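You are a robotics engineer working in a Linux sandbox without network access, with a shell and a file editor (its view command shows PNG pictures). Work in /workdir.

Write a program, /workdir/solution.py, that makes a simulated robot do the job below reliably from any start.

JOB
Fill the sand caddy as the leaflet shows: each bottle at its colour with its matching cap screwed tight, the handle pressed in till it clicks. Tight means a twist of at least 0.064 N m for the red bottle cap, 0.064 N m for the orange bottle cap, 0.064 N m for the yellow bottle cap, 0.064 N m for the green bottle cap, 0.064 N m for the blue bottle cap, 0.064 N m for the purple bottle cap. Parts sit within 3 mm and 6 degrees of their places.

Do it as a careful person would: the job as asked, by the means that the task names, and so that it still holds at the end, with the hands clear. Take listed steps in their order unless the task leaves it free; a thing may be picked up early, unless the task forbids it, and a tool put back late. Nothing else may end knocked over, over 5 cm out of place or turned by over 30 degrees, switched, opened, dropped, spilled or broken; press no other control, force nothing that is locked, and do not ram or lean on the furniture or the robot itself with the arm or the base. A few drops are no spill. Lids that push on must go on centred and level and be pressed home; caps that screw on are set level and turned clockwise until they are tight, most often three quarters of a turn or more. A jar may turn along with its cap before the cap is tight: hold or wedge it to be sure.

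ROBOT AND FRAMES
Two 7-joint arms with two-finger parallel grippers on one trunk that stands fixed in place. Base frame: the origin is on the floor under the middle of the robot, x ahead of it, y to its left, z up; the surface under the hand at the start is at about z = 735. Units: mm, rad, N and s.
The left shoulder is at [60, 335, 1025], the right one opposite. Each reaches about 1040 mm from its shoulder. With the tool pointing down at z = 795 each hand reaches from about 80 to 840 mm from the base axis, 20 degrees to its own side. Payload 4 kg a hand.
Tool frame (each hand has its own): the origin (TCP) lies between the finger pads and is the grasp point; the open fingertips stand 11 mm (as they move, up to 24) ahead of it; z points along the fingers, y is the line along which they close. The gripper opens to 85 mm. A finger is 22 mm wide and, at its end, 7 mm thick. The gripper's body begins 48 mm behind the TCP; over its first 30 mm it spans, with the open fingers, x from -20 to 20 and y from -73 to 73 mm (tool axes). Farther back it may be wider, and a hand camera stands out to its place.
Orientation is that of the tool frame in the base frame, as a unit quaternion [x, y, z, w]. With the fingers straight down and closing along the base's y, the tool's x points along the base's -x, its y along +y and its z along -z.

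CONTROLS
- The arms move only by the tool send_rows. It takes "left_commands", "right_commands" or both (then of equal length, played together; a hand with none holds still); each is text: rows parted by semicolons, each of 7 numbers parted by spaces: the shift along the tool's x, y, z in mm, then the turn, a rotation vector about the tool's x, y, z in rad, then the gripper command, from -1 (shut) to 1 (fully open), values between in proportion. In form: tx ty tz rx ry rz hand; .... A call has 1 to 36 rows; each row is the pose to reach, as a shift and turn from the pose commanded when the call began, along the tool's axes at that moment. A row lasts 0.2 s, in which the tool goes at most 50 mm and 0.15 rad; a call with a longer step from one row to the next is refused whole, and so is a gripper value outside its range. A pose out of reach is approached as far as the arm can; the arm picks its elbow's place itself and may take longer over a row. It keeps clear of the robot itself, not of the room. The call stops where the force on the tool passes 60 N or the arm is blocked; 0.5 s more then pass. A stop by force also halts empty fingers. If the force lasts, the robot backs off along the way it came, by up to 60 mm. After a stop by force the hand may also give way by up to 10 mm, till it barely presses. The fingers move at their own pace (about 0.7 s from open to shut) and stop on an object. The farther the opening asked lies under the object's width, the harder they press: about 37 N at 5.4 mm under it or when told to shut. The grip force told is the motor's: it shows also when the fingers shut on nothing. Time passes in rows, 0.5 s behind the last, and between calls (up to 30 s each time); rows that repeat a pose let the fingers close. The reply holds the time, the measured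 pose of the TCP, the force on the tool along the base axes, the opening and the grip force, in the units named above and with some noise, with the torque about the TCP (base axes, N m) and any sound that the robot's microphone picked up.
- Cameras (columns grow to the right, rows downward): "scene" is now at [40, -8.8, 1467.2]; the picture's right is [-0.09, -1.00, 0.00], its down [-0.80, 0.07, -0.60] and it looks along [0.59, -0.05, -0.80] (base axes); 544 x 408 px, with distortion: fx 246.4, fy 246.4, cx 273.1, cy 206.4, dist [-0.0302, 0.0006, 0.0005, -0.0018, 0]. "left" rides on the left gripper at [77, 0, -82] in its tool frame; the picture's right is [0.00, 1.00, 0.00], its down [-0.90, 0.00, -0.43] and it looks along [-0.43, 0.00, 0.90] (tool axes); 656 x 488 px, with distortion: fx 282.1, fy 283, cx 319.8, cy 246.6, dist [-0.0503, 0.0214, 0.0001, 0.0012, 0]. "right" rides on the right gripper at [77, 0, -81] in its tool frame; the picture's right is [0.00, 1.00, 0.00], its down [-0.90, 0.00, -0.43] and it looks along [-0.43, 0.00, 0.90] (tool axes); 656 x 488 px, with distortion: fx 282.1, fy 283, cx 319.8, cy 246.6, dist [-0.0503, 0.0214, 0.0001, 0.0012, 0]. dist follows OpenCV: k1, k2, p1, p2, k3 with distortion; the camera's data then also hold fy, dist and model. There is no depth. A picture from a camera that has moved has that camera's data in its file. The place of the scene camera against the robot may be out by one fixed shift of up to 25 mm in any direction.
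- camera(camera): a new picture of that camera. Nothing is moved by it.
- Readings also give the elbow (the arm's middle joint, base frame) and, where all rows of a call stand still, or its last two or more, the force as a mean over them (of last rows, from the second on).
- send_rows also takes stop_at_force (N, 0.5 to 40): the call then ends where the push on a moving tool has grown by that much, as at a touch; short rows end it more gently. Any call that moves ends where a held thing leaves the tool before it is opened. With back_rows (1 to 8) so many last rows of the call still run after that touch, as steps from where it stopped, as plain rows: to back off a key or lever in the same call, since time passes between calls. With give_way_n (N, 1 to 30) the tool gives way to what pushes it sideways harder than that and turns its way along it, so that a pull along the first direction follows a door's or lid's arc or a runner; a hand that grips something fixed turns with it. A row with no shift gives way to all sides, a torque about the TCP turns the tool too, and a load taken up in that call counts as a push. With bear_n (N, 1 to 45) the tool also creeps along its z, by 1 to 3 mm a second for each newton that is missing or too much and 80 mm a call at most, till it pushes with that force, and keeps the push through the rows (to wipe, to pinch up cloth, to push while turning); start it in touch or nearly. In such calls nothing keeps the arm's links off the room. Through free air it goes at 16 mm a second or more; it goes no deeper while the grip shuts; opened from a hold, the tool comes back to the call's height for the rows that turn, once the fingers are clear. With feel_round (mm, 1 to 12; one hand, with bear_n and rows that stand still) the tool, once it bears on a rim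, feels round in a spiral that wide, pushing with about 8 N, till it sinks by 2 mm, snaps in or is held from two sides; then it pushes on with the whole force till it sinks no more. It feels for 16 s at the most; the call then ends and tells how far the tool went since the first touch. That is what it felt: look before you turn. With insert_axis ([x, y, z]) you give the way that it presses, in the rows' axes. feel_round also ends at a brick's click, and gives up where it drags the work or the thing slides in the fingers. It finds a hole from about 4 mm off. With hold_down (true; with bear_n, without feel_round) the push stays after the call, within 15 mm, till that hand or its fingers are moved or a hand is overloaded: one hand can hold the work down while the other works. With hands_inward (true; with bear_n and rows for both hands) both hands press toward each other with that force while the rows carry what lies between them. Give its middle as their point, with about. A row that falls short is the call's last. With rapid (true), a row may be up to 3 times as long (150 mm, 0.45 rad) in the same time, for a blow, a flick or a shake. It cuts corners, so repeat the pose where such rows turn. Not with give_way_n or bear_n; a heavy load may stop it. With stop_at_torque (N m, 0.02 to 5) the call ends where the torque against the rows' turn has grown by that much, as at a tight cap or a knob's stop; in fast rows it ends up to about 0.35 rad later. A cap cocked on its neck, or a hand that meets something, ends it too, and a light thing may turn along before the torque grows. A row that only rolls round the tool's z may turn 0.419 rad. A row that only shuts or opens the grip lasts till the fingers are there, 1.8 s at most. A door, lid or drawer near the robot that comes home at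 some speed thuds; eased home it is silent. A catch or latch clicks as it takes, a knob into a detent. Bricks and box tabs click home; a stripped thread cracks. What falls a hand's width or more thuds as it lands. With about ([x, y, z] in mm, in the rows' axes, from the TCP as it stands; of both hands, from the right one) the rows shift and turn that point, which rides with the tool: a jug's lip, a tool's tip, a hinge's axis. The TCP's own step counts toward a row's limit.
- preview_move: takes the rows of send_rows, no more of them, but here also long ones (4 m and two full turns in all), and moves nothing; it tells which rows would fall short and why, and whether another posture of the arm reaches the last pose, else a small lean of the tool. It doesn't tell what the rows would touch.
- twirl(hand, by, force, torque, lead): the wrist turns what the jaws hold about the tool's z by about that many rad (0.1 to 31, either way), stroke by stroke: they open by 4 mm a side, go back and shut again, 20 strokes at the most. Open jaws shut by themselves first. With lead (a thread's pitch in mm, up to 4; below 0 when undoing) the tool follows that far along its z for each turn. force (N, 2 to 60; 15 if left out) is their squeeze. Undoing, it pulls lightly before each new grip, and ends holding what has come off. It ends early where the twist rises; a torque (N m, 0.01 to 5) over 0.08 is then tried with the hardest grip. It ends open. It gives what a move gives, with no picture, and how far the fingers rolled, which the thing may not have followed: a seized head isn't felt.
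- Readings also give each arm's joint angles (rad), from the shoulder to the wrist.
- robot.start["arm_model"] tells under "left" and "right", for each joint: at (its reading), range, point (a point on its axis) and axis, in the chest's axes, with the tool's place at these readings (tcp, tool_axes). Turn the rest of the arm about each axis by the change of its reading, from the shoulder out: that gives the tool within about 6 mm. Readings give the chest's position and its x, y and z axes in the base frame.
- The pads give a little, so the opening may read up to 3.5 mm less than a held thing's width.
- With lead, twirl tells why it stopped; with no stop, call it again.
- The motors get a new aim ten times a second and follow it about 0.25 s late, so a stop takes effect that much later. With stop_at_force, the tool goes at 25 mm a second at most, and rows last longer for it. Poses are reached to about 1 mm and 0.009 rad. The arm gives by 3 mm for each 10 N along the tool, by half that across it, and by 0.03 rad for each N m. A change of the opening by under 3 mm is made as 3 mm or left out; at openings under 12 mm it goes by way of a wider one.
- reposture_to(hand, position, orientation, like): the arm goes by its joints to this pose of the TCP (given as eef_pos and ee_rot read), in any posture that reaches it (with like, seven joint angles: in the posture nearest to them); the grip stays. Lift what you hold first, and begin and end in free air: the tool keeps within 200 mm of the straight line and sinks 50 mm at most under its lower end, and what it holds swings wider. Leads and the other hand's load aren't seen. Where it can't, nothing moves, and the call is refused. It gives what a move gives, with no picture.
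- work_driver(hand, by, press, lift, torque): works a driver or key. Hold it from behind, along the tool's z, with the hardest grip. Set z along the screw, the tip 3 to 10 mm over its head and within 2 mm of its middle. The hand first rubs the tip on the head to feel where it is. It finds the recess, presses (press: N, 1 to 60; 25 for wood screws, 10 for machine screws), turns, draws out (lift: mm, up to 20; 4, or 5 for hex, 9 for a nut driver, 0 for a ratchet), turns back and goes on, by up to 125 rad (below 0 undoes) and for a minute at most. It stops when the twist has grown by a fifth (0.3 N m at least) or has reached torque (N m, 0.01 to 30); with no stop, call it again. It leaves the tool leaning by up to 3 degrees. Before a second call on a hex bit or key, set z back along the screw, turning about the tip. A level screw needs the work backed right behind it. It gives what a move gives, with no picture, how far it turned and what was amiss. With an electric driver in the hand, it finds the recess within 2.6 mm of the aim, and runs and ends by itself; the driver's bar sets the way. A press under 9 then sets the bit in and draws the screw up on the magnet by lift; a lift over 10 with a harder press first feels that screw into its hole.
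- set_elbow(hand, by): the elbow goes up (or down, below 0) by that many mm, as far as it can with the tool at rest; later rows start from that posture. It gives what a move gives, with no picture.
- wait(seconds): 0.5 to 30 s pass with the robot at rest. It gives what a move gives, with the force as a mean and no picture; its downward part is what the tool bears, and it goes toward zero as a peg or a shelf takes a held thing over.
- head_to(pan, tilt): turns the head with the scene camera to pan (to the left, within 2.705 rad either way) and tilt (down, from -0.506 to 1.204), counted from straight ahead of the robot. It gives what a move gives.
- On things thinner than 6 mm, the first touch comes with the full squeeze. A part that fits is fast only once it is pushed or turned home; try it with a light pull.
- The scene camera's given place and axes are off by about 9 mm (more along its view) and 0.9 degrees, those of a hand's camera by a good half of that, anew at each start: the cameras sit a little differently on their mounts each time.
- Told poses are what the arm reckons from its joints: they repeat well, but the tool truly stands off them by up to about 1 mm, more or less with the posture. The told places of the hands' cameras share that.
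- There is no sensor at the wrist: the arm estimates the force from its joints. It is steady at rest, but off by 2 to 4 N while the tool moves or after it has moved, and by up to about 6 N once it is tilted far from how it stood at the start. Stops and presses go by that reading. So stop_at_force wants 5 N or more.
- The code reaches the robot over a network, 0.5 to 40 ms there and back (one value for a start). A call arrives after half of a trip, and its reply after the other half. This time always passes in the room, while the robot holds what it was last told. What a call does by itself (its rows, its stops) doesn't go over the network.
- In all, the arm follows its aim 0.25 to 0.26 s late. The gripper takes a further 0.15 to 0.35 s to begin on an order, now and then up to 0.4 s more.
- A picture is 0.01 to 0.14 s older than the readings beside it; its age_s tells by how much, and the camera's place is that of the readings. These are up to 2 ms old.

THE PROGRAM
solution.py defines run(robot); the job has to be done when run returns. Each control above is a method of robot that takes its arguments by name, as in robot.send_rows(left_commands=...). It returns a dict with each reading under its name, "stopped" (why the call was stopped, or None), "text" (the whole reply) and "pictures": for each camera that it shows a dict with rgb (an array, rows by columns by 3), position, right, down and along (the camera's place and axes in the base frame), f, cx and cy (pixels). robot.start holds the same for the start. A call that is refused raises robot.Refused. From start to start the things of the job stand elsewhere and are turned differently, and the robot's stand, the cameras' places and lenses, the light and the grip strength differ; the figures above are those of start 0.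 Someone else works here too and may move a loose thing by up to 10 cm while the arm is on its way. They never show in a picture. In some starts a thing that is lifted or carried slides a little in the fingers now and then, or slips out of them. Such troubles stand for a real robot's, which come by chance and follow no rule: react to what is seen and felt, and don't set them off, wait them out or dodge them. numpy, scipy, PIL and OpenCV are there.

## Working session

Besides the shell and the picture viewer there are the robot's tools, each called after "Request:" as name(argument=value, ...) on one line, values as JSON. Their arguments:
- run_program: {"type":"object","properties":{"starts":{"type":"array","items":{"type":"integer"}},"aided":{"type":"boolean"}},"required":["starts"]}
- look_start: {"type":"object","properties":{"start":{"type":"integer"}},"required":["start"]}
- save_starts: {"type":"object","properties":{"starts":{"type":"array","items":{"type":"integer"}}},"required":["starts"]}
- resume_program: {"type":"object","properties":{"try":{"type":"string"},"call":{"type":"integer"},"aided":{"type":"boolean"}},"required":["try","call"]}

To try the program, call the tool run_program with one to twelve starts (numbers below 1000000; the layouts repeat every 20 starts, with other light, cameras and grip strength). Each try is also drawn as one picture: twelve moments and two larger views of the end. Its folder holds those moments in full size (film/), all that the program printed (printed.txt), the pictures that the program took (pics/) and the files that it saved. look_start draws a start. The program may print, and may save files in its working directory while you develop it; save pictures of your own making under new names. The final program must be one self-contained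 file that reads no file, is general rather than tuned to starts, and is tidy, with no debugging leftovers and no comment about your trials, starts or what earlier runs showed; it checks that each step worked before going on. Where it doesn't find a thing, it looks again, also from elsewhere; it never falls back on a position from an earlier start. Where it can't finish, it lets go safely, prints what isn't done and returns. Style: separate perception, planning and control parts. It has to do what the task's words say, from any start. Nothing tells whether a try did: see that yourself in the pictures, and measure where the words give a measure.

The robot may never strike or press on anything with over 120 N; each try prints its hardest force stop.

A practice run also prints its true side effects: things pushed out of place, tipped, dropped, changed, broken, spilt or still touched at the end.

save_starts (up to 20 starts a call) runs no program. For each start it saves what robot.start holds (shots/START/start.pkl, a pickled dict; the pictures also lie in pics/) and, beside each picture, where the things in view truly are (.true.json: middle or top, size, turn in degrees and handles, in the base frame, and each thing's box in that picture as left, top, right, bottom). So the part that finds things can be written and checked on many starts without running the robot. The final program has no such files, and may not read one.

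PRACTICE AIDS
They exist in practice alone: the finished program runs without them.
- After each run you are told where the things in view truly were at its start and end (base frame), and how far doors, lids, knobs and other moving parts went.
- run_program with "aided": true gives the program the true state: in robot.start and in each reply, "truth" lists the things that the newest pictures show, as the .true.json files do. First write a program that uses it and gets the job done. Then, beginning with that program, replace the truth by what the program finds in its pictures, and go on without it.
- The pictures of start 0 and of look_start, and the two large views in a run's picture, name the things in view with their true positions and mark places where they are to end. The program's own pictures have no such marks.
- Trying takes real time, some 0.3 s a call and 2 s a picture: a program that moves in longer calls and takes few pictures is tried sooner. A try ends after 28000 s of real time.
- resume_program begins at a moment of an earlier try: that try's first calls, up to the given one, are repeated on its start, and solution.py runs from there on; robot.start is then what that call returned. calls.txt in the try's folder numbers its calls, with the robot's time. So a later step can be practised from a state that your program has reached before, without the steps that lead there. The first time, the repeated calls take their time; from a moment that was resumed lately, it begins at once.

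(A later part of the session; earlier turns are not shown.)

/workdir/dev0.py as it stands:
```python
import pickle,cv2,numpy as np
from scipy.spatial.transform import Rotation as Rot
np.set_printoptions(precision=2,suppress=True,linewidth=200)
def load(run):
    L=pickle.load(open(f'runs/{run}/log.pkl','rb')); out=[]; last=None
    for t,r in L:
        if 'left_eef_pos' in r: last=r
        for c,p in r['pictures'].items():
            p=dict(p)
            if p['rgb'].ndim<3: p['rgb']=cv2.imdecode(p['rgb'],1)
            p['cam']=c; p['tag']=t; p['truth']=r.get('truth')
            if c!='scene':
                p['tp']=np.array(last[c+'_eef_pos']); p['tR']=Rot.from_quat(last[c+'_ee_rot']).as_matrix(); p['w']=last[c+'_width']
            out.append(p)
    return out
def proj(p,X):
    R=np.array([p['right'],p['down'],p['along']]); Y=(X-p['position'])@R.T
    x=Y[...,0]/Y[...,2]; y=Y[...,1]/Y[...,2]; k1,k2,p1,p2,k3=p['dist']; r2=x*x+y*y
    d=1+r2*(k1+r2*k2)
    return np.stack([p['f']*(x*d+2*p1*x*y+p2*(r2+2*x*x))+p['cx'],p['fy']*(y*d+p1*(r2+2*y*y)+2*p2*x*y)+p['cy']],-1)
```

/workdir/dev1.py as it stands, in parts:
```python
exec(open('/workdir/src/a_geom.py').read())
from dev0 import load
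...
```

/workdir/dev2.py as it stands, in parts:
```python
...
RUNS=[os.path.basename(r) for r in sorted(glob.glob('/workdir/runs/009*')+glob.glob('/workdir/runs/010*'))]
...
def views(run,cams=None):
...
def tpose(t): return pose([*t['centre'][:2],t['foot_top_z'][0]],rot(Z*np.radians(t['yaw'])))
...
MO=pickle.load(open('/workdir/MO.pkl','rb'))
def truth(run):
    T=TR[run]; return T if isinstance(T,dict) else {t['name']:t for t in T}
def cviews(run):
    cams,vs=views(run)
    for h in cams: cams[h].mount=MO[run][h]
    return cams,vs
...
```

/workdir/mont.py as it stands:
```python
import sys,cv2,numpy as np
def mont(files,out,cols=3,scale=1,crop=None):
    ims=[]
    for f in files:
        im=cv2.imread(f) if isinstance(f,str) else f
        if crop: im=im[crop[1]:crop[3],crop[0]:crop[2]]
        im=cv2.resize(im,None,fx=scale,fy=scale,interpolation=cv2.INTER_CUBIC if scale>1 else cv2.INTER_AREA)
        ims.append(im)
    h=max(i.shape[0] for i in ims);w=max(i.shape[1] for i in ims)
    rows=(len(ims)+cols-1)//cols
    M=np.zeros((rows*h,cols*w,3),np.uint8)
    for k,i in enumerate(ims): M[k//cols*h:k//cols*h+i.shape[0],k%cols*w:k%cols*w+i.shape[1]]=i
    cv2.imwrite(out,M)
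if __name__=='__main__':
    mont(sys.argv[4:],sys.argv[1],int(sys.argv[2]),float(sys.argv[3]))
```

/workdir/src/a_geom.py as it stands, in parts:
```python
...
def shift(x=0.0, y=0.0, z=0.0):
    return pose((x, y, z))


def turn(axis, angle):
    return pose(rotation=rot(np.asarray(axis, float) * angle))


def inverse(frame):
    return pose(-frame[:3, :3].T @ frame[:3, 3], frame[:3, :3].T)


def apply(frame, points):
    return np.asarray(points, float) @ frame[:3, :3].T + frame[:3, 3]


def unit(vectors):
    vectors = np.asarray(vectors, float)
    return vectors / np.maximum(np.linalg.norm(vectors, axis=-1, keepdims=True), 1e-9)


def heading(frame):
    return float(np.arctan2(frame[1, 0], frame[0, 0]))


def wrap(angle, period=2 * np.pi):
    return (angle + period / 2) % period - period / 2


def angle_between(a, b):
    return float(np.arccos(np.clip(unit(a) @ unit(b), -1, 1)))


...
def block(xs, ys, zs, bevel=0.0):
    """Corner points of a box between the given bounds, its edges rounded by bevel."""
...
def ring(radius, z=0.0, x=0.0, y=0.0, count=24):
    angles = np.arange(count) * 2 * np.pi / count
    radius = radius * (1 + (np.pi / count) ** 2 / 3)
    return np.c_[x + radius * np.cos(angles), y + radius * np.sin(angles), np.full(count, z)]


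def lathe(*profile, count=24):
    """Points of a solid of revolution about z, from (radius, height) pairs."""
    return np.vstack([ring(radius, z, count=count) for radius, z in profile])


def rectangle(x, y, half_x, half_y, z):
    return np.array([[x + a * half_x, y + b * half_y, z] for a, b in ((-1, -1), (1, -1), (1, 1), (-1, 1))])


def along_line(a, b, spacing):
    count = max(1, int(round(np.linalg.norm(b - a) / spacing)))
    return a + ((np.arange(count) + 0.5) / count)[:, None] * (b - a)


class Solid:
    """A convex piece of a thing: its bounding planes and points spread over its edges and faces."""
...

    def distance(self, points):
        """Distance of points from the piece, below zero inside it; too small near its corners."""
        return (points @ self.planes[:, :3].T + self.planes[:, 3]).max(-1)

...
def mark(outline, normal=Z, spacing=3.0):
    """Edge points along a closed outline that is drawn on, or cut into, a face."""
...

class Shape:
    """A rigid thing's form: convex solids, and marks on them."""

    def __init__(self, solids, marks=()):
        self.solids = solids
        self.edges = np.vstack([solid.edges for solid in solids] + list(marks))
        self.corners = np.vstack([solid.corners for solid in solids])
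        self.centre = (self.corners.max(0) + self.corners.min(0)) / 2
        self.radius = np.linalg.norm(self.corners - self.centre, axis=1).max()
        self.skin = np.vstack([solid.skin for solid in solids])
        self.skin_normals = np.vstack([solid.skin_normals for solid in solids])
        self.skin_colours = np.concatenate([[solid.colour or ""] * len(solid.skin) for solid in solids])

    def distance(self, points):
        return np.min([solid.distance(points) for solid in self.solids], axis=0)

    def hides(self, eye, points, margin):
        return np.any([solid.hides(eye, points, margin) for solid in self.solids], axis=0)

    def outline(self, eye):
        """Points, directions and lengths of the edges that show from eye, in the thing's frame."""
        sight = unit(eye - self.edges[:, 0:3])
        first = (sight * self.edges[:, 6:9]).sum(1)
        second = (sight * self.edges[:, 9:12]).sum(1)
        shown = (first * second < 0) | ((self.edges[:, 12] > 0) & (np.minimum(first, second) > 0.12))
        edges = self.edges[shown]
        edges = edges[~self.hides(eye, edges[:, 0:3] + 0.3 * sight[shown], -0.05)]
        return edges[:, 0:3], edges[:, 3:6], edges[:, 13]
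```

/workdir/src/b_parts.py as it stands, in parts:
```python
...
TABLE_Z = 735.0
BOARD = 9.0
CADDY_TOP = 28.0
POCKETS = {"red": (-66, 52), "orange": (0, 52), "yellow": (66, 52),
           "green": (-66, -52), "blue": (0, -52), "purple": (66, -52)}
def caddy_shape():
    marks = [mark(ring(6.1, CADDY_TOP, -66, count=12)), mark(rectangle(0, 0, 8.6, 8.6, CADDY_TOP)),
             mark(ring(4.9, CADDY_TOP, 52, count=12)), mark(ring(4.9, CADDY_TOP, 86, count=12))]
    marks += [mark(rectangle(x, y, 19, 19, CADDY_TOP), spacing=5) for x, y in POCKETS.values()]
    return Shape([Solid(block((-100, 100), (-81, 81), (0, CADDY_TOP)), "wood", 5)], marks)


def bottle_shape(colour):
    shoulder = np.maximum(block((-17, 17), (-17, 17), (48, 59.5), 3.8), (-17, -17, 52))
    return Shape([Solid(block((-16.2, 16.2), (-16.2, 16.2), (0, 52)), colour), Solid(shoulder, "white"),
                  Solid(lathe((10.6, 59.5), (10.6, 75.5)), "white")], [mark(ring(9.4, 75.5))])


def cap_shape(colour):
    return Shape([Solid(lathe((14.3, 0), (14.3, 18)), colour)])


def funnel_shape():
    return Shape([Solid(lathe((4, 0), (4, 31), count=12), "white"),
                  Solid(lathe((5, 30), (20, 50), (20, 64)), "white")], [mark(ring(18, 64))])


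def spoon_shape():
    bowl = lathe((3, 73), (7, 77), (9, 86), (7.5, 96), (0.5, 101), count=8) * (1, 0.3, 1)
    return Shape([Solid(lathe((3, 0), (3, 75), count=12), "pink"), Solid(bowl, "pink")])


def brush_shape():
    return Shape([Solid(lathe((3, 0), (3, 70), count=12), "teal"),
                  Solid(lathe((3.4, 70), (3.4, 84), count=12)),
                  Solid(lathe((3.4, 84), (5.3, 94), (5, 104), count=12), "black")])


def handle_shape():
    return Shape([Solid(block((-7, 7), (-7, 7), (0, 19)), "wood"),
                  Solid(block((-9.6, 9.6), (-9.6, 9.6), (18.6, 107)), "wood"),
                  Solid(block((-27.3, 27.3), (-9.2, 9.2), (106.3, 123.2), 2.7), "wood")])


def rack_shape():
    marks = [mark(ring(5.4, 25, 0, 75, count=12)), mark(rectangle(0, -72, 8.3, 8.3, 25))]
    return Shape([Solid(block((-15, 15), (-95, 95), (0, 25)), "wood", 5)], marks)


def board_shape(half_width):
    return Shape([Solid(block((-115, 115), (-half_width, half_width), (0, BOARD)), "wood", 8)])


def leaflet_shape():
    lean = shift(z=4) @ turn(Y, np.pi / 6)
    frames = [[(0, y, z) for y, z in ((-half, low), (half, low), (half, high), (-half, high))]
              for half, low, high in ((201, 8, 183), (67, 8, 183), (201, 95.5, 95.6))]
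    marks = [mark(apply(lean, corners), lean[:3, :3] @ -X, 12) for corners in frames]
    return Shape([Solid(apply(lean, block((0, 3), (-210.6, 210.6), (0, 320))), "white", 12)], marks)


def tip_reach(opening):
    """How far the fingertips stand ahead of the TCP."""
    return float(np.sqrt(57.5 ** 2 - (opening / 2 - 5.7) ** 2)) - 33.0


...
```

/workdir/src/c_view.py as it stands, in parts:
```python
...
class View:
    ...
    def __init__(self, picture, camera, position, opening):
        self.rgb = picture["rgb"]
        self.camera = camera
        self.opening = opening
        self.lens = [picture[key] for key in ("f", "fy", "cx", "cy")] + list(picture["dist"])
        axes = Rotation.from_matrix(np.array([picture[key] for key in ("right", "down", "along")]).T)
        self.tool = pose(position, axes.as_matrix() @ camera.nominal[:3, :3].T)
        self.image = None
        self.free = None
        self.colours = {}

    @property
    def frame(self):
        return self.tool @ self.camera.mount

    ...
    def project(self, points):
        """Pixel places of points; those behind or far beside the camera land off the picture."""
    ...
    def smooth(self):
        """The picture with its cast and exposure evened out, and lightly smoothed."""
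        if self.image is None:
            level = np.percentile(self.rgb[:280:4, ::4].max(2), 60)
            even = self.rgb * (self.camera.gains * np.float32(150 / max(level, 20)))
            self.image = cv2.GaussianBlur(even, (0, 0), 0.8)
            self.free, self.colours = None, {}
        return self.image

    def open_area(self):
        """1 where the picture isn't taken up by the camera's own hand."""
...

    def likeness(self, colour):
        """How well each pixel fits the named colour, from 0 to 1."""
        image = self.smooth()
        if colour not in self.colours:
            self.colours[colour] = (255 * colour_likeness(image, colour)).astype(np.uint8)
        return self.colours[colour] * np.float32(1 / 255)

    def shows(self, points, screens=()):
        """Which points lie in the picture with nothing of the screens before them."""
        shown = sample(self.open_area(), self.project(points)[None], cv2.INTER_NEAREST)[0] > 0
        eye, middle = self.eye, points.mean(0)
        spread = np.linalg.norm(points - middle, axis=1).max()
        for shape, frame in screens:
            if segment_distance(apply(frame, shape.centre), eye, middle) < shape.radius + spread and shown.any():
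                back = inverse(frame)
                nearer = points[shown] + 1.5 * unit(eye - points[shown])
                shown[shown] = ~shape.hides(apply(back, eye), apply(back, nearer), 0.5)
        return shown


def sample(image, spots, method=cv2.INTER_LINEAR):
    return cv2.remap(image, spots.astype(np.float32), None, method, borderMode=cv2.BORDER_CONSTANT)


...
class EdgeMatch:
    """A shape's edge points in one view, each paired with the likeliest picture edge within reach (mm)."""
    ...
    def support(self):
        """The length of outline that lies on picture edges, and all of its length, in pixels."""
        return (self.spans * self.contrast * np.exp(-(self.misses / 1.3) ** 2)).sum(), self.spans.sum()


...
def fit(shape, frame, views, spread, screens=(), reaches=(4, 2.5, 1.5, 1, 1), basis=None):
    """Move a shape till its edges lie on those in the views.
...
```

View /workdir/v/a.png

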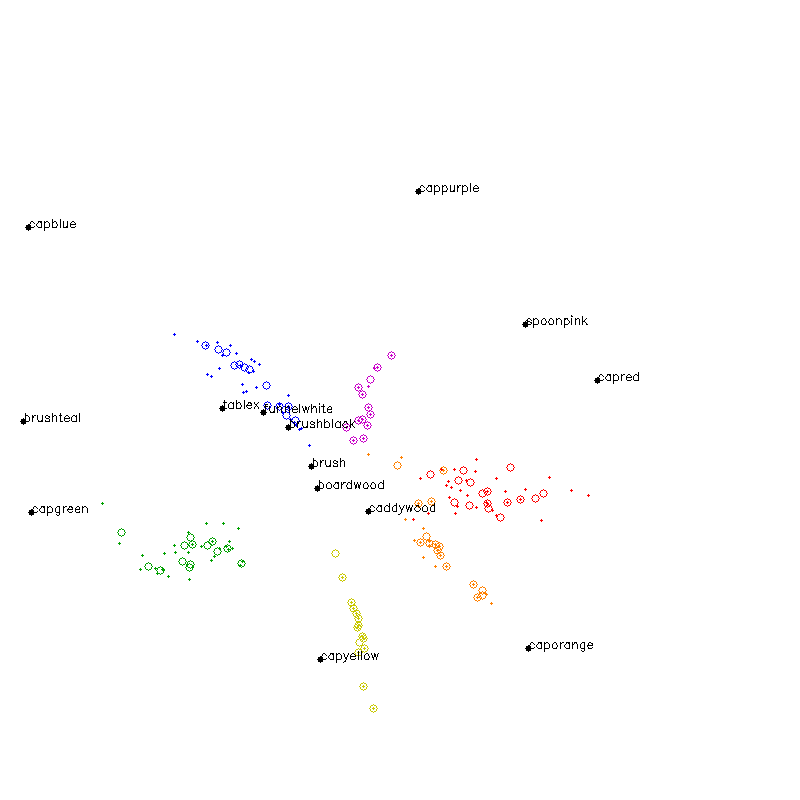

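```bash
cd /workdir; python - <<'E'
s=open('src/a_geom.py').read()
a=s.index('class Shape:'); b=s.index('    def distance(self, points):\n        return np.min')
s=s[:a]+'''class Shape:
    """A rigid thing's form: convex solids, with marks and coloured patches on them."""

    def __init__(self, solids, marks=(), patches=()):
        self.solids = solids
        self.edges = np.vstack([solid.edges for solid in solids] + list(marks))
        self.corners = np.vstack([solid.corners for solid in solids])
        self.centre = (self.corners.max(0) + self.corners.min(0)) / 2
        self.radius = np.linalg.norm(self.corners - self.centre, axis=1).max()
        self.hull = np.vstack([solid.skin for solid in solids] + [solid.edges[::3, 0:3] for solid in solids])
        self.paint = {}
        faces = [(solid.colour, solid.skin, solid.skin_normals) for solid in solids if solid.colour]
        for colour, points, normals in faces + [(colour, points, points * 0 + Z) for colour, points in patches]:
            bare = np.c_[points, normals][self.distance(points + 0.5 * normals) > 0]
            self.paint[colour] = np.vstack([self.paint.get(colour, np.zeros((0, 6))), bare])

'''+s[b:]
open('src/a_geom.py','w').write(s)

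s=open('src/b_parts.py').read()
s=s.replace('''    return Shape([Solid(block((-100, 100), (-81, 81), (0, CADDY_TOP)), "wood", 5)], marks)''','''    tabs = [(colour, along_line(*rectangle(x, 76 * np.sign(y), 14, 0, CADDY_TOP)[:2], 7)) for colour, (x, y) in POCKETS.items()]
    strips = [("wood", along_line(*rectangle(0, y, 90, 0, CADDY_TOP)[:2], 30)) for y in (-21, 21)]
    return Shape([Solid(block((-100, 100), (-81, 81), (0, CADDY_TOP)), None, 5)], marks, tabs + strips)''')
s=s.replace('def bottle_shape(colour):','def bottle_shape():').replace('(0, 52)), colour), Solid(shoulder','(0, 52))), Solid(shoulder')
s=s.replace('(0, 320))), "white", 12)','(0, 320))), None, 12)')
s=s.replace('''    return Shape([Solid(lathe((14.3, 0), (14.3, 18)), colour)])''','''    return Shape([Solid(lathe((14.3, 0), (14.3, 18)), colour)], [mark(ring(12, 0), -Z)])''')
open('src/b_parts.py','w').write(s)

s=open('src/c_view.py').read()
a=s.index('    def likeness(self, colour):'); b=s.index('    def shows(')
s=s[:a]+s[b:]
s=s.replace("        self.colours = {}\n","").replace("            self.free, self.colours = None, {}\n","")
open('src/c_view.py','w').write(s)
E
cat > src/d_find.py <<'E'


# Hue, its tolerance (degrees), and the ranges of saturation and brightness, in an evened-out picture.
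PALETTE = {"red": (359, 13, (0.38, 1), (50, 255)), "orange": (20, 7, (0.6, 1), (60, 255)),
           "yellow": (46, 9, (0.45, 1), (60, 255)), "green": (130, 25, (0.28, 1), (40, 255)),
           "blue": (220, 16, (0.25, 1), (40, 255)), "purple": (272, 22, (0.25, 1), (40, 255)),
           "pink": (340, 11, (0.3, 0.7), (60, 255)), "teal": (172, 16, (0.27, 1), (30, 150)),
           "wood": (33, 10, (0.27, 0.58), (50, 255)), "white": (0, 1e4, (0, 0.13), (80, 255)),
           "black": (0, 1e4, (0, 0.4), (0, 65))}
# Sand shows through glossy walls mixed with mirrored wood, so it is told by its direction from wood's chroma.
WOOD_CHROMA = (0.17, -0.3)
SAND_TINTS = {"red": 0.17, "orange": -0.63, "yellow": -1.42, "green": -2.7, "blue": 2.1, "purple": 1.22}


@functools.lru_cache(None)
def colour_table(colour):
    hue, tolerance, (dull, vivid), (dark, bright) = PALETTE[colour]
    level = np.arange(256)
    table = [np.exp(-(wrap(level * 360 / 256 - hue, 360) / tolerance) ** 4),
             np.clip(1 + np.minimum(level / 255 - dull, vivid - level / 255) / 0.1, 0, 1),
             np.clip(1 + np.minimum(level - dark, bright - level) / 20, 0, 1)]
    return np.array(table, np.float32).T.reshape(1, 256, 3).copy()


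def to_hsv(image):
    dimmed = image * (255 / np.maximum(image.max(-1, keepdims=True), 255))
    return cv2.cvtColor(dimmed.clip(0, 255).astype(np.uint8), cv2.COLOR_RGB2HSV_FULL)


def likeness(hsv, colour):
    """How well each pixel fits the named colour, from 0 to 1."""
    factors = cv2.LUT(hsv, colour_table(colour))
    return factors[..., 0] * factors[..., 1] * factors[..., 2]


def seen_paint(view, frame, paint, screens):
    """The colours that a view shows at painted points, and how squarely it sees each."""
    points = apply(frame, paint[:, :3])
    facing = (unit(view.eye - points) * (paint[:, 3:] @ frame[:3, :3].T)).sum(1)
    shown = facing > 0.2
    if shown.any():
        shown[shown] = view.shows(points[shown], screens)
    if not shown.any():
        return np.zeros((0, 3), np.float32), np.zeros(0)
    return sample(view.smooth(), view.project(points[shown])[None])[0], facing[shown]


def evidence(shape, frame, views, screens=()):
    """How well the views bear out a pose, by edges and by colours (0 to 1 each), and how much outline they show (pixels)."""
    found, length = np.sum([EdgeMatch(view, shape, frame, 1.2, screens).support() for view in views], axis=0)
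    fitting, count = 0.5, 1.0
    for view, (colour, paint) in itertools.product(views, shape.paint.items()):
        colours, weights = seen_paint(view, frame, paint[::1 + len(paint) // 80], [(shape, frame), *screens])
        if len(weights):
            fitting += likeness(to_hsv(colours[None]), colour)[0] @ weights
            count += weights.sum()
    return found / (length + 20), fitting / count, length


def sand_votes(frame, views, screens=()):
    """For each colour, how much the walls of a bottle at this pose speak for it."""
    wall = np.array([(16.2, y, z, 1, 0, 0) for y in (-11, -5, 0, 5, 11) for z in range(22, 50, 5)], float)
    tints, weights = [np.zeros((0, 2))], [np.zeros(0)]
    for view, quarter in itertools.product(views, range(4)):
        colours, facing = seen_paint(view, frame @ turn(Z, quarter * np.pi / 2), wall, screens)
        colours = np.maximum(colours, 5)
        pale = (colours.min(1) > 95) & (np.ptp(colours, axis=1) < 0.2 * colours.max(1))
        tints.append(np.log(colours[:, ::2] / colours[:, 1:2]) - WOOD_CHROMA)
        weights.append(facing ** 3 * ~pale)
    tints, weights = np.vstack(tints), np.concatenate(weights)
    angles, strength = np.arctan2(tints[:, 1], tints[:, 0]), np.clip(np.linalg.norm(tints, axis=1) / 0.35, 0, 1) ** 2
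    return {colour: (weights * strength) @ np.exp(-(wrap(angles - tint) / 0.45) ** 2) / (weights.sum() + 1)
            for colour, tint in SAND_TINTS.items()}


class Sweep:
    """Views laid onto level planes over a patch of the table, where shapes are looked for as seen from above."""

    def __init__(self, views, middle, half, step=2.0):
        self.views, self.step = views, step
        self.grid = np.stack(np.meshgrid(*[np.arange(m - h, m + h, step) for m, h in zip(middle, half)]), -1)
        self.layers, self.tints = {}, {}

    def layer(self, level):
        """At one height: how edges run, as the mean over the views of a doubled angle's cosine and sine, and the views' colours."""
        if level not in self.layers:
            points = np.dstack([self.grid, np.full(self.grid.shape[:2], 2.0 * self.step * level)]).astype(np.float32)
            edges, count, pictures = np.zeros((*points.shape[:2], 2), np.float32), 0, []
            for view in self.views:
                spots = view.project(points)
                image = sample(view.smooth(), spots)
                shown = cv2.erode(sample(view.open_area(), spots, cv2.INTER_NEAREST), np.ones((3, 3), np.uint8))
                dx, dy = (cv2.Sobel(image, -1, *order, scale=1 / 8) for order in ((1, 0), (0, 1)))
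                xx, yy, xy = (np.einsum("ijk,ijk->ij", a, b) for a, b in ((dx, dx), (dy, dy), (dx, dy)))
                edges += np.dstack([xx - yy, 2 * xy]) * (shown / (xx + yy + 60))[..., None]
                count = count + shown
                pictures.append((to_hsv(image), shown))
            share = 1 / np.maximum(count, min(2.5, len(self.views))).astype(np.float32)
            self.layers[level] = cv2.split(cv2.GaussianBlur(edges * share[..., None], (0, 0), 0.7)), pictures, share
        return self.layers[level]

    def tint(self, level, colour):
        if (level, colour) not in self.tints:
            _, pictures, share = self.layer(level)
            self.tints[level, colour] = share * sum(likeness(hsv, colour) * shown for hsv, shown in pictures)
        return self.tints[level, colour]

    def response(self, points, layers, weights):
        """The weighted sum of layers, each read at a point's offset from every place of the grid."""
        rows, columns = self.grid.shape[:2]
        total = np.zeros((rows, columns), np.float32)
        for (x, y), layer, weight in zip(np.rint(points[:, :2] / self.step).astype(int).tolist(), layers, weights):
            if abs(x) < columns and abs(y) < rows and abs(weight) > 1e-3:
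                part = total[max(0, -y):rows - max(0, y), max(0, -x):columns - max(0, x)]
                part += np.float32(weight) * layer[max(0, y):rows + min(0, y), max(0, x):columns + min(0, x)]
        return total

    def search(self, shape, rest, period, count):
        """The best-fitting poses of a shape that rests as given and looks the same after a turn by period."""
        rest = shift(*-apply(rest, shape.centre)[:2]) @ rest
        points, directions, lengths = shape.outline(apply(inverse(rest), (0, 0, 4000)))
        points, directions = apply(rest, points), directions @ rest[:3, :3].T
        flat = np.flatnonzero((np.abs(directions[:, 2]) < 0.7) & (points[:, 2] > TABLE_Z - 1))
        flat = flat[np.argsort(np.arange(len(flat)) * 0.618 % 1)[:60]]
        points, lengths = points[flat], lengths[flat] / lengths[flat].sum()
        doubled = 2 * np.arctan2(directions[flat, 0], -directions[flat, 1])
        edges = [self.layer(round(z / 2 / self.step))[0] for z in points[:, 2]]
        painted = [(colour, apply(rest, spot[:3])) for colour, paint in shape.paint.items()
                   for spot in paint if rest[2, :3] @ spot[3:] > -0.2]
        painted = [painted[i] for i in np.argsort(np.arange(len(painted)) * 0.618 % 1)[:36]]
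        spots = np.array([spot for _, spot in painted]).reshape(-1, 3)
        tints = [self.tint(round(spot[2] / 2 / self.step), colour) for colour, spot in painted]
        best, best_yaw = np.full(self.grid.shape[:2], -1.0), np.zeros(self.grid.shape[:2])
        span = np.linalg.norm(points[:, :2], axis=1).max()
        for yaw in np.linspace(0, period, max(1, int(period * span / (2.2 * self.step))), endpoint=False):
            turned = turn(Z, yaw)
            score = self.response(apply(turned, spots), tints, np.full(len(spots), 0.5 / max(len(spots), 1)))
            for channel, wave in enumerate((np.cos, np.sin)):
                score += self.response(apply(turned, points), [edge[channel] for edge in edges], lengths * wave(doubled + 2 * yaw))
            best_yaw[score > best] = yaw
            best = np.maximum(best, score)
        peaks = np.argwhere(best >= cv2.dilate(best, np.ones((7, 7), np.uint8)))
        peaks = sorted(map(tuple, peaks), key=lambda peak: -best[peak])[:count]
        return [(best[peak], shift(*self.grid[peak]) @ turn(Z, best_yaw[peak]) @ rest) for peak in peaks]
E
cat > t1.py <<'E'
exec(open('dev2.py').read())
C=caddy_shape(); LF=leaflet_shape(); RK=rack_shape(); B1=board_shape(85); B2=board_shape(100)
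FIX={}
for run in RUNS:
    cams,vs=views(run); T=truth(run); F0=tpose(T['sand caddy']); t0=time.time(); out=[]
    for v in [v for v in vs if v.tag=='high']:
        sw=Sweep([v],(580,0),(330,330),4.0)
        c=sw.search(C,shift(z=735),2*np.pi,3)
        F=fit(C,c[0][1],[v],(20,20,12,.03,.03,.1),reaches=(8,6,4,3,2))
        out.append('%.2f/%.2f %.0f,%.0f e%.2f c%.2f'%(c[0][0],c[1][0],np.linalg.norm(F[:2,3]-F0[:2,3]),np.degrees(wrap(heading(F)-heading(F0))),*evidence(C,F,[v])[:2]))
    print(run,'%.1fs'%(time.time()-t0),' | '.join(out))
    for h in cams: cams[h].mount=MO[run][h]
    for v in vs: v.free=None
    t0=time.time();out=[]; FIX[run]={}
    V=[v for v in vs if v.tag=='high']
    sw=Sweep(V,(680,0),(400,500),5.0)
    for n,sh,per,z in (('leaf',LF,2*np.pi,735),('b1',B1,np.pi,735),('b2',B2,np.pi,735),('rack',RK,2*np.pi,744)):
        res=[]
        for s,F in sw.search(sh,shift(z=z),per,4):
            F=fit(sh,F,V,(20,20,0,0,0,.1),reaches=(8,5,3,2)); res.append((np.prod(evidence(sh,F,V)[:2]),s,F))
        res.sort(key=lambda r:-r[0]); F=res[0][2]; FIX[run][n]=F
        out.append('%s %.2f(%.2f)/%.2f %s %.0f'%(n,res[0][0],res[0][1],res[1][0],F[:2,3].round(),np.degrees(heading(F))))
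    print('    %.1fs'%(time.time()-t0),' | '.join(out))
pickle.dump(FIX,open('FIX.pkl','wb'))
E
python t1.py
```

```text
009_start1 1.4s 1.06/0.52 4,0 e0.91 c0.97 | 1.05/0.45 5,0 e0.91 c0.96 | 1.12/0.49 2,0 e0.89 c0.95 | 1.07/0.49 1,-0 e0.89 c0.96
    1.6s leaf 0.13(0.41)/0.12 [287.  -5.] 0 | b1 0.60(0.65)/0.43 [695. 166.] -0 | b2 0.36(0.64)/0.35 [ 680. -335.] 90 | rack 0.23(0.77)/0.19 [718. -45.] -12
009_start14 1.3s 0.98/0.48 2,0 e0.93 c0.96 | 0.77/0.44 1,0 e0.94 c0.95 | 0.67/0.41 6,1 e0.87 c0.95 | 1.00/0.50 4,1 e0.90 c0.96
    1.4s leaf 0.13(0.38)/0.12 [ 660. -250.] 176 | b1 0.50(0.93)/0.46 [594. 113.] -0 | b2 0.44(0.66)/0.22 [594. 129.] -0 | rack 0.29(0.70)/0.24 [678. 111.] -180
009_start17 1.4s 1.00/0.48 7,-0 e0.91 c0.96 | 0.97/0.43 8,-0 e0.92 c0.95 | 0.96/0.48 7,0 e0.92 c0.96 | 0.96/0.44 9,0 e0.91 c0.96
    1.5s leaf 0.11(0.36)/0.09 [720. -79.] 175 | b1 0.36(0.78)/0.32 [ 617. -234.] 90 | b2 0.48(0.81)/0.37 [ 644. -219.] 0 | rack 0.48(0.82)/0.34 [ 719. -213.] 180
009_start19 1.3s 1.07/0.44 7,0 e0.91 c0.97 | 1.01/0.44 6,0 e0.90 c0.97 | 1.02/0.48 11,0 e0.95 c0.96 | 1.01/0.46 10,1 e0.93 c0.96
    1.5s leaf 0.26(0.35)/0.24 [786.  20.] -11 | b1 0.45(0.81)/0.38 [ 567. -284.] 90 | b2 0.61(0.72)/0.40 [ 596. -268.] 0 | rack 0.24(0.80)/0.20 [ 656. -255.] 167
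010_start20 1.3s 1.09/0.46 6,0 e0.92 c0.97 | 1.04/0.45 6,0 e0.93 c0.96 | 1.12/0.46 3,-0 e0.93 c0.97 | 1.09/0.45 1,-0 e0.91 c0.97
    1.4s leaf 0.10(0.46)/0.10 [728. -59.] -175 | b1 0.43(0.80)/0.28 [596. 217.] 0 | b2 0.54(0.76)/0.33 [ 595. -269.] 0 | rack 0.27(0.77)/0.22 [ 626. -263.] 5
010_start22 1.3s 1.14/0.46 3,0 e0.92 c0.97 | 1.04/0.48 3,0 e0.92 c0.97 | 1.02/0.48 8,0 e0.90 c0.96 | 1.07/0.44 8,0 e0.93 c0.97
    1.3s leaf 0.39(0.39)/0.28 [791. -11.] 3 | b1 0.44(0.74)/0.41 [ 565. -285.] 90 | b2 0.54(0.78)/0.39 [ 595. -270.] -0 | rack 0.24(0.80)/0.23 [ 651. -261.] 167
010_start23 1.3s 1.10/0.47 15,0 e0.87 c0.97 | 0.84/0.47 12,0 e0.87 c0.96 | 0.99/0.49 8,-0 e0.88 c0.94 | 1.05/0.48 8,-0 e0.90 c0.96
    1.6s leaf 0.16(0.43)/0.16 [ 286. -115.] 0 | b1 0.60(0.75)/0.32 [689. 115.] 6 | b2 0.32(0.60)/0.22 [691.  99.] 6 | rack 0.22(0.60)/0.20 [580.  68.] -0
010_start25 1.4s 1.09/0.48 8,0 e0.87 c0.96 | 1.12/0.41 6,0 e0.88 c0.97 | 1.11/0.44 9,-0 e0.90 c0.96 | 1.11/0.46 9,-0 e0.89 c0.97
    1.4s leaf 0.35(0.36)/0.21 [810.  -0.] 2 | b1 0.53(0.72)/0.42 [646. 264.] -0 | b2 0.55(0.79)/0.35 [ 645. -221.] 0 | rack 0.28(0.74)/0.22 [ 715. -222.] 7
010_start26 1.3s 1.10/0.50 4,0 e0.94 c0.97 | 1.08/0.45 6,0 e0.91 c0.97 | 1.11/0.45 7,1 e0.94 c0.96 | 1.11/0.47 6,1 e0.94 c0.96
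    1.5s leaf 0.40(0.33)/0.27 [794.  95.] -2 | b1 0.53(0.77)/0.47 [645. 264.] 0 | b2 0.62(0.85)/0.43 [ 645. -220.] 0 | rack 0.48(0.90)/0.27 [ 719. -214.] -180
010_start28 1.3s 1.12/0.42 8,0 e0.92 c0.97 | 1.04/0.43 7,1 e0.93 c0.97 | 1.04/0.43 2,0 e0.92 c0.94 | 1.11/0.42 1,0 e0.89 c0.97
    1.4s leaf 0.37(0.39)/0.26 [784.  43.] -14 | b1 0.51(0.82)/0.51 [595. 215.] -0 | b2 0.51(0.70)/0.44 [ 596. -270.] -0 | rack 0.30(0.74)/0.28 [ 628. -265.] -179
010_start29 1.2s 1.01/0.46 5,0 e0.91 c0.96 | 1.06/0.46 4,0 e0.90 c0.97 | 1.04/0.45 9,0 e0.89 c0.97 | 1.12/0.45 9,0 e0.87 c0.97
    1.4s leaf 0.26(0.37)/0.15 [754.  -6.] -1 | b1 0.53(0.79)/0.41 [ 594. -204.] 0 | b2 0.51(0.77)/0.17 [ 596. -219.] 0 | rack 0.43(0.63)/0.22 [ 670. -218.] 0
010_start31 1.4s 1.11/0.50 9,1 e0.88 c0.97 | 0.68/0.43 10,1 e0.86 c0.96 | 0.97/0.46 7,-0 e0.91 c0.96 | 0.93/0.46 7,0 e0.91 c0.96
    1.6s leaf 0.18(0.46)/0.18 [ 286. -119.] 0 | b1 0.54(0.62)/0.33 [ 665. -383.] 90 | b2 0.44(0.58)/0.28 [ 694. -368.] 0 | rack 0.31(0.77)/0.14 [ 704. -128.] 167
010_start32 1.7s 1.05/0.49 10,0 e0.88 c0.97 | 0.97/0.45 9,0 e0.91 c0.97 | 0.98/0.47 8,1 e0.89 c0.86 | 1.06/0.50 10,1 e0.88 c0.97
    2.0s leaf 0.27(0.38)/0.25 [760.  12.] -0 | b1 0.49(0.73)/0.47 [598. 222.] 0 | b2 0.54(0.69)/0.44 [ 595. -269.] -0 | rack 0.24(0.63)/0.23 [ 662. -263.] 6
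010_start33 1.7s 0.97/0.47 8,1 e0.93 c0.96 | 0.94/0.43 6,1 e0.92 c0.96 | 1.05/0.44 9,1 e0.94 c0.96 | 0.99/0.44 7,1 e0.93 c0.97
    2.0s leaf 0.39(0.38)/0.25 [796.  15.] -7 | b1 0.41(0.84)/0.40 [ 567. -286.] 90 | b2 0.35(0.74)/0.33 [ 568. -285.] 90 | rack 0.34(0.87)/0.22 [ 628. -264.] -180
010_start35 1.7s 1.07/0.45 4,0 e0.93 c0.96 | 1.11/0.45 4,0 e0.88 c0.98 | 0.91/0.43 6,0 e0.91 c0.96 | 1.09/0.45 7,0 e0.92 c0.97
    2.0s leaf 0.34(0.38)/0.27 [771.  11.] 3 | b1 0.47(0.64)/0.42 [ 596. -305.] 0 | b2 0.50(0.71)/0.28 [ 596. -320.] -0 | rack 0.18(0.75)/0.18 [568. -72.] -66
010_start38 1.9s 1.05/0.45 10,0 e0.91 c0.97 | 0.87/0.43 10,0 e0.87 c0.96 | 1.02/0.49 6,0 e0.92 c0.94 | 1.09/0.48 7,0 e0.91 c0.96
    2.2s leaf 0.17(0.44)/0.16 [287. -56.] 0 | b1 0.54(0.77)/0.39 [694. 165.] -0 | b2 0.56(0.67)/0.37 [ 694. -319.] -0 | rack 0.21(0.56)/0.20 [ 712. -284.] 179
```

```bash
cd /workdir; python - <<'E'
s=open('src/d_find.py').read()
s=s.replace("2.0 * self.step * level","4.0 * level").replace("round(z / 2 / self.step)","round(z / 4)").replace("round(spot[2] / 2 / self.step)","round(spot[2] / 4)")
open('src/d_find.py','w').write(s)
s=open('src/b_parts.py').read()
a=s.index('def rack_shape'); b=s.index('def tip_reach')
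s=s[:a]+'''def bottle_board_shape():
    return Shape([Solid(block((-115, 115), (-85, 85), (0, BOARD)), "wood", 8)])


def parts_board_shape():
    """The board for the small parts, with the rack along its back."""
    top = BOARD + 25
    marks = [mark(ring(5.4, top, 75, 75, count=12)), mark(rectangle(75, -72, 8.3, 8.3, top))]
    return Shape([Solid(block((-115, 115), (-100, 100), (0, BOARD)), "wood", 8),
                  Solid(block((60, 90), (-95, 95), (BOARD, top)), "wood", 6)], marks)


def leaflet_shape():
    """The leaflet leans back; its foot is its front edge. Its panels and its plan of the caddy serve as marks."""
    sheet = shift(z=4) @ turn(Y, -np.pi / 3)
    lines = [rectangle(95.5, 0, 87.5, 201, 0), rectangle(95.5, 0, 87.5, 67, 0), rectangle(95.5, 0, 0.01, 201, 0),
             rectangle(45, -134, 34, 42, 0)]
    patches = [("wood", [(x, y, 0) for x in (31, 59) for y in range(-170, -95, 12)]),
               ("white", [(x, y, 0) for x in (31, 59) for y in (-190, -78, 85, 185)])]
    return Shape([Solid(apply(sheet, block((0, 320), (-210.6, 210.6), (-3, 0))), None, 12)],
                 [mark(apply(sheet, line), sheet[:3, 2], 12) for line in lines],
                 [(colour, apply(sheet, points)) for colour, points in patches])


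'''+s[b:]
open('src/b_parts.py','w').write(s)
E
cat > t1.py <<'E'
exec(open('dev2.py').read())
C=caddy_shape(); LF=leaflet_shape(); B1=bottle_board_shape(); B2=parts_board_shape()
FIX={}
for run in RUNS:
    cams,vs=cviews(run); T=truth(run); F0=tpose(T['sand caddy'])
    t0=time.time();out=[]; FIX[run]={}
    V=[v for v in vs if v.tag=='high']; A=[v for v in vs if v.tag!='survey']
    sw=Sweep(V,(680,0),(400,500),5.0); known=[(C,F0)]
    for n,sh,per in (('leaf',LF,2*np.pi),('b2',B2,2*np.pi),('b1',B1,np.pi)):
        res=[]
        for s,F in sw.search(sh,shift(z=735),per,6):
            if any((k.distance(apply(inverse(G)@F,sh.hull))<-2.5).mean()>0.02 for k,G in known): continue
            F=fit(sh,F,V,(20,20,0,0,0,.1),known,reaches=(10,7,5,3,2)); res.append((np.prod(evidence(sh,F,V,known)[:2]),s,F))
        res.sort(key=lambda r:-r[0]); F=res[0][2]; F=fit(sh,F,vs,(20,20,0,0,0,.1),known); FIX[run][n]=F; known.append((sh,F))
        out.append('%s %.2f(%.2f)/%.2f %s %.1f'%(n,res[0][0],res[0][1],res[1][0] if len(res)>1 else 0,F[:2,3].round(),np.degrees(heading(F))))
    print(run,'%.1fs'%(time.time()-t0),' | '.join(out),T['pink sand spoon']['centre'][:2])
pickle.dump(FIX,open('FIX.pkl','wb'))
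E
python t1.py
```

```text
009_start1 3.3s leaf 0.66(0.61)/0.12 [ 885. -131.] 10.4 | b2 0.42(0.61)/0.14 [ 695. -320.] 179.9 | b1 0.59(0.69)/0.54 [695. 166.] -0.1 [770.0, -300.0]
009_start14 3.7s leaf 0.61(0.64)/0.08 [ 778. -210.] -11.4 | b2 0.41(0.57)/0.18 [ 595. -371.] 180.0 | b1 0.53(0.70)/0.50 [ 569. -386.] 89.8 [670.0, -350.0]
009_start17 3.6s leaf 0.73(0.73)/0.14 [839. -37.] -1.0 | b2 0.60(0.85)/0.27 [ 645. -219.] -0.1 | b1 0.38(0.77)/0.34 [ 620. -235.] 90.0 [720.0, -200.0]
009_start19 3.6s leaf 0.68(0.76)/0.28 [778. -37.] -10.4 | b2 0.72(0.79)/0.28 [ 595. -269.] 0.2 | b1 0.52(0.80)/0.49 [ 572. -285.] 90.2 [670.0, -250.0]
010_start20 3.3s leaf 0.68(0.74)/0.36 [ 740. -101.] 2.8 | b2 0.35(0.73)/0.25 [ 590. -269.] -179.9 | b1 0.55(0.62)/0.51 [ 595. -254.] 0.1 [670.0, -250.0]
010_start22 3.2s leaf 0.66(0.80)/0.30 [792. -13.] 3.3 | b2 0.63(0.80)/0.22 [ 595. -270.] -0.0 | b1 0.50(0.74)/0.42 [ 570. -285.] 90.0 [670.0, -250.0]
010_start23 3.5s leaf 0.59(0.65)/0.16 [ 864. -157.] -2.0 | b2 0.24(0.56)/0.17 [ 696. -367.] -178.6 | b1 0.60(0.75)/0.17 [689. 114.] 6.2 [770.0, -350.0]
010_start25 3.7s leaf 0.60(0.79)/0.17 [810.  -2.] 1.4 | b2 0.63(0.82)/0.22 [ 645. -221.] -0.2 | b1 0.53(0.72)/0.44 [646. 264.] -0.0 [720.0, -200.0]
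010_start26 3.6s leaf 0.65(0.74)/0.08 [794.  94.] -1.4 | b2 0.67(0.87)/0.28 [ 645. -221.] 0.1 | b1 0.54(0.75)/0.53 [ 645. -206.] 0.1 [720.0, -200.0]
010_start28 3.3s leaf 0.63(0.81)/0.25 [786.  40.] -13.2 | b2 0.61(0.68)/0.27 [ 595. -270.] 0.1 | b1 0.54(0.77)/0.51 [ 571. -286.] 90.1 [670.0, -250.0]
010_start29 3.4s leaf 0.61(0.76)/0.26 [753. -38.] -1.1 | b2 0.42(0.77)/0.24 [ 595. -219.] -179.7 | b1 0.57(0.77)/0.52 [ 595. -204.] 0.3 [670.0, -200.0]
010_start31 3.2s leaf 0.70(0.71)/0.18 [857. -79.] 2.2 | b2 0.32(0.55)/0.00 [ 695. -369.] -179.8 | b1 0.53(0.59)/0.41 [ 665. -385.] 90.1 [770.0, -350.0]
010_start32 3.1s leaf 0.68(0.75)/0.33 [760. -46.] -0.2 | b2 0.37(0.64)/0.27 [ 594. -270.] 180.0 | b1 0.50(0.72)/0.48 [ 570. -285.] 89.9 [670.0, -250.0]
010_start33 3.5s leaf 0.69(0.79)/0.28 [796.  16.] -6.9 | b2 0.54(0.68)/0.24 [ 595. -270.] 0.2 | b1 0.49(0.85)/0.40 [ 571. -285.] 90.2 [670.0, -250.0]
010_start35 3.3s leaf 0.68(0.78)/0.28 [772.   9.] 3.6 | b2 0.73(0.72)/0.23 [ 595. -320.] -0.1 | b1 0.49(0.72)/0.45 [ 570. -335.] 90.1 [670.0, -300.0]
010_start38 3.7s leaf 0.71(0.76)/0.16 [872.  42.] -4.7 | b2 0.59(0.65)/0.20 [ 695. -320.] -0.0 | b1 0.54(0.80)/0.45 [694. 165.] -0.1 [770.0, -300.0]
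```

```bash
cd /workdir; python - <<'E'
s=open('src/a_geom.py').read()
s=s.replace('''        self.paint = {}
''','''        self.core = np.vstack([solid.skin - 2.5 * solid.skin_normals for solid in solids])
        self.paint = {}
''')
s=s.replace('''    def outline(self, eye):''','''    def resting(self, rotation):
        """The pose in which the shape, so turned, touches the plane z = 0."""
        return shift(z=-apply(rotation, self.corners)[:, 2].min()) @ rotation

    def outline(self, eye):''')
s+='''

def overlap(shape, frame, others):
    """The share of a shape's body that lies inside other things."""
    inside = np.zeros(len(shape.core), bool)
    for other, place in others:
        relative = inverse(place) @ frame
        if np.linalg.norm(apply(relative, shape.centre) - other.centre) < shape.radius + other.radius:
            inside |= other.distance(apply(relative, shape.core)) < 0
    return inside.mean()
'''
open('src/a_geom.py','w').write(s)
E
cat >> src/d_find.py <<'E'


def freedom(frame):
    """How free a loose thing is in a fit: one that stands keeps nearly plumb, one that lies may lean on something."""
    lean = 0.02 if abs(frame[2, 2]) > 0.9 else 0.15
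    return 8, 8, 4, lean, lean, 0.2


def proposals(sweep, shape, rests, floors, others, count, spread=None):
    """Likely poses of a shape in a sweep, each fitted to the views and rated, the best first."""
    peaks = [peak for floor in floors for rotation, period in rests
             for peak in sweep.search(shape, shift(z=floor) @ shape.resting(rotation), period, count)]
    peaks.sort(key=lambda peak: -peak[0])
    rated = []
    for score, frame in peaks:
        if len(rated) == count or (rated and score < 0.45 * rated[0][2]):
            break
        twin = any(np.linalg.norm(apply(frame, shape.centre) - apply(other, shape.centre)) < 5 and
                   angle_between(frame[:3, :3] @ (X + Z), other[:3, :3] @ (X + Z)) < 0.2 for _, other, _ in rated)
        if not twin and overlap(shape, frame, others) < 0.3:
            frame = fit(shape, frame, sweep.views, spread or freedom(frame), others,
                        sweep.step * np.array([2.2, 1.6, 1.1, 0.7, 0.5]))
            if overlap(shape, frame, others) < 0.1:
                edges, colours, _ = evidence(shape, frame, sweep.views, others)
                rated.append((edges * colours, frame, score))
    return sorted([(rating, frame) for rating, frame, _ in rated], key=lambda entry: -entry[0])
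E
cat > t1.py <<'E'
exec(open('dev2.py').read())
import sys
C=caddy_shape(); LF=leaflet_shape(); B1=bottle_board_shape(); B2=parts_board_shape()
I4=np.eye(4); P=np.pi; FL=(10,10,0,0,0,.1)
lie=turn(X,P/2)
K={'cap':[(I4,0),(turn(Y,P/2),P)],'funnel':[(I4,0),(turn(Y,1.3),P),(turn(Z,P)@turn(Y,1.3),P),(turn(Y,P),0)],
 'stick':[(I4,P)],'handle':[(I4,P),(lie,P),(turn(Z,P)@lie,P)],'bottle':[(I4,P/2),(lie,P),(turn(Z,P)@lie,P)]}
FIX={}
for run in RUNS[int(sys.argv[1])::2]:
    cams,vs=cviews(run); T=truth(run); F0=tpose(T['sand caddy'])
    t0=time.time();out=[]; W=FIX[run]={'caddy':F0}
    V=[v for v in vs if v.tag=='high']
    sw=Sweep(V,(680,0),(400,500),5.0); known=[(C,F0)]
    for n,sh,rests in (('leaf',LF,[(I4,2*P)]),('b2',B2,[(I4,P),(turn(Z,P),P)]),('b1',B1,[(I4,P)])):
        res=proposals(sw,sh,rests,[735],known,4,FL)
        F=fit(sh,res[0][1],vs,FL,known,reaches=(8,5,3,2,1)); W[n]=F; known.append((sh,F))
        out.append('%s %.2f/%.2f %s %.1f'%(n,res[0][0],res[1][0] if len(res)>1 else 0,F[:2,3].round(),np.degrees(heading(F))))
    print(run,'%.1fs'%(time.time()-t0),' | '.join(out)); t0=time.time(); out=[]
    def err(n,sh,F):
        if n not in T: return '%s z%.0f up%.2f'%(F[:2,3].round(),F[2,3],F[2,2])
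        return 'd%.1f t%.0f'%(np.linalg.norm(apply(F,sh.centre)-T[n]['centre']),np.degrees(np.arccos(F[2,2]))-T[n]['tilt'])
    V=[v for v in vs if v.tag=='survey' and v.side=='right']; sw=Sweep(V,W['b2'][:2,3],(170,160))
    for n,sh,k in [(c+' bottle cap',cap_shape(c),'cap') for c in POCKETS]+[('pink sand spoon',spoon_shape(),'stick'),('teal sand brush',brush_shape(),'stick'),('white sand funnel',funnel_shape(),'funnel'),('handle',handle_shape(),'handle')]:
        res=proposals(sw,sh,K[k],[744],known,6 if k in('handle','funnel') else 2); F=res[0][1]; W[n]=F; known.append((sh,F))
        far=[r for r,G in res if np.linalg.norm(apply(G,sh.centre)-apply(F,sh.centre))>8]
        out.append('%s %.2f/%.2f %s'%(n[:3],res[0][0],max(far+[0]),err(n,sh,F)))
    print('   %.1fs'%(time.time()-t0),'|'.join(out)); t0=time.time(); out=[]
    V=[v for v in vs if v.tag=='survey' and v.side=='left']; sw=Sweep(V,W['b1'][:2,3],(170,150)); sh=bottle_shape()
    res=proposals(sw,sh,K['bottle'],[744],known,16); got=[]
    for r,F in res:
        if overlap(sh,F,got)<0.1 and len(got)<7:
            got.append((sh,F)); n=min(POCKETS,key=lambda c:np.linalg.norm(apply(F,sh.centre)-T[c+' sand bottle']['centre']))
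            out.append('%s %.2f %s'%(n[:3],r,err(n+' sand bottle',sh,F)))
            if len(got)<7: W[n+' sand bottle']=F
    print('   %.1fs'%(time.time()-t0),'|'.join(out))
pickle.dump(FIX,open('FIX%s.pkl'%sys.argv[1],'wb'))
E
export OMP_NUM_THREADS=1 OPENBLAS_NUM_THREADS=1; python t1.py 0 > o0 2>&1 & python t1.py 1 > o1 2>&1; wait; cat o0 o1
```

```text
009_start1 3.6s leaf 0.59/0.06 [ 886. -131.] 10.7 | b2 0.59/0.41 [ 695. -320.] -0.0 | b1 0.59/0.00 [695. 166.] -0.1
   4.2s red 0.73/0.01 d2.4 t0|ora 0.82/0.01 d1.7 t0|yel 0.74/0.01 d2.2 t0|gre 0.67/0.01 d2.9 t0|blu 0.80/0.00 d2.0 t0|pur 0.69/0.00 d1.4 t0|pin 0.00/0.00 d108.5 t0|tea 0.01/0.00 d188.9 t0|whi 0.68/0.13 d1.8 t0|han 0.77/0.41 [ 740. -326.] z751 up0.01
   1.7s yel 0.65 d1.0 t1|gre 0.63 d0.6 t1|pur 0.63 d0.8 t1|red 0.61 d0.7 t1|blu 0.60 d1.1 t1|ora 0.58 d0.6 t1|ora 0.15 d82.4 t87
Traceback (most recent call last):
  File "/workdir/t1.py", line 16, in <module>
    F=fit(sh,res[0][1],vs,FL,known,reaches=(8,5,3,2,1)); W[n]=F; known.append((sh,F))
             ~~~^^^
IndexError: list index out of range
009_start14 4.5s leaf 0.57/0.09 [ 780. -209.] -11.6 | b2 0.18/0.16 [598. 129.] -0.1 | b1 0.46/0.32 [ 565. -386.] 89.8
Traceback (most recent call last):
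  File "/workdir/t1.py", line 24, in <module>
    res=proposals(sw,sh,K[k],[744],known,6 if k in('handle','funnel') else 2); F=res[0][1]; W[n]=F; known.append((sh,F))
                                                                                 ~~~^^^
IndexError: list index out of range
```

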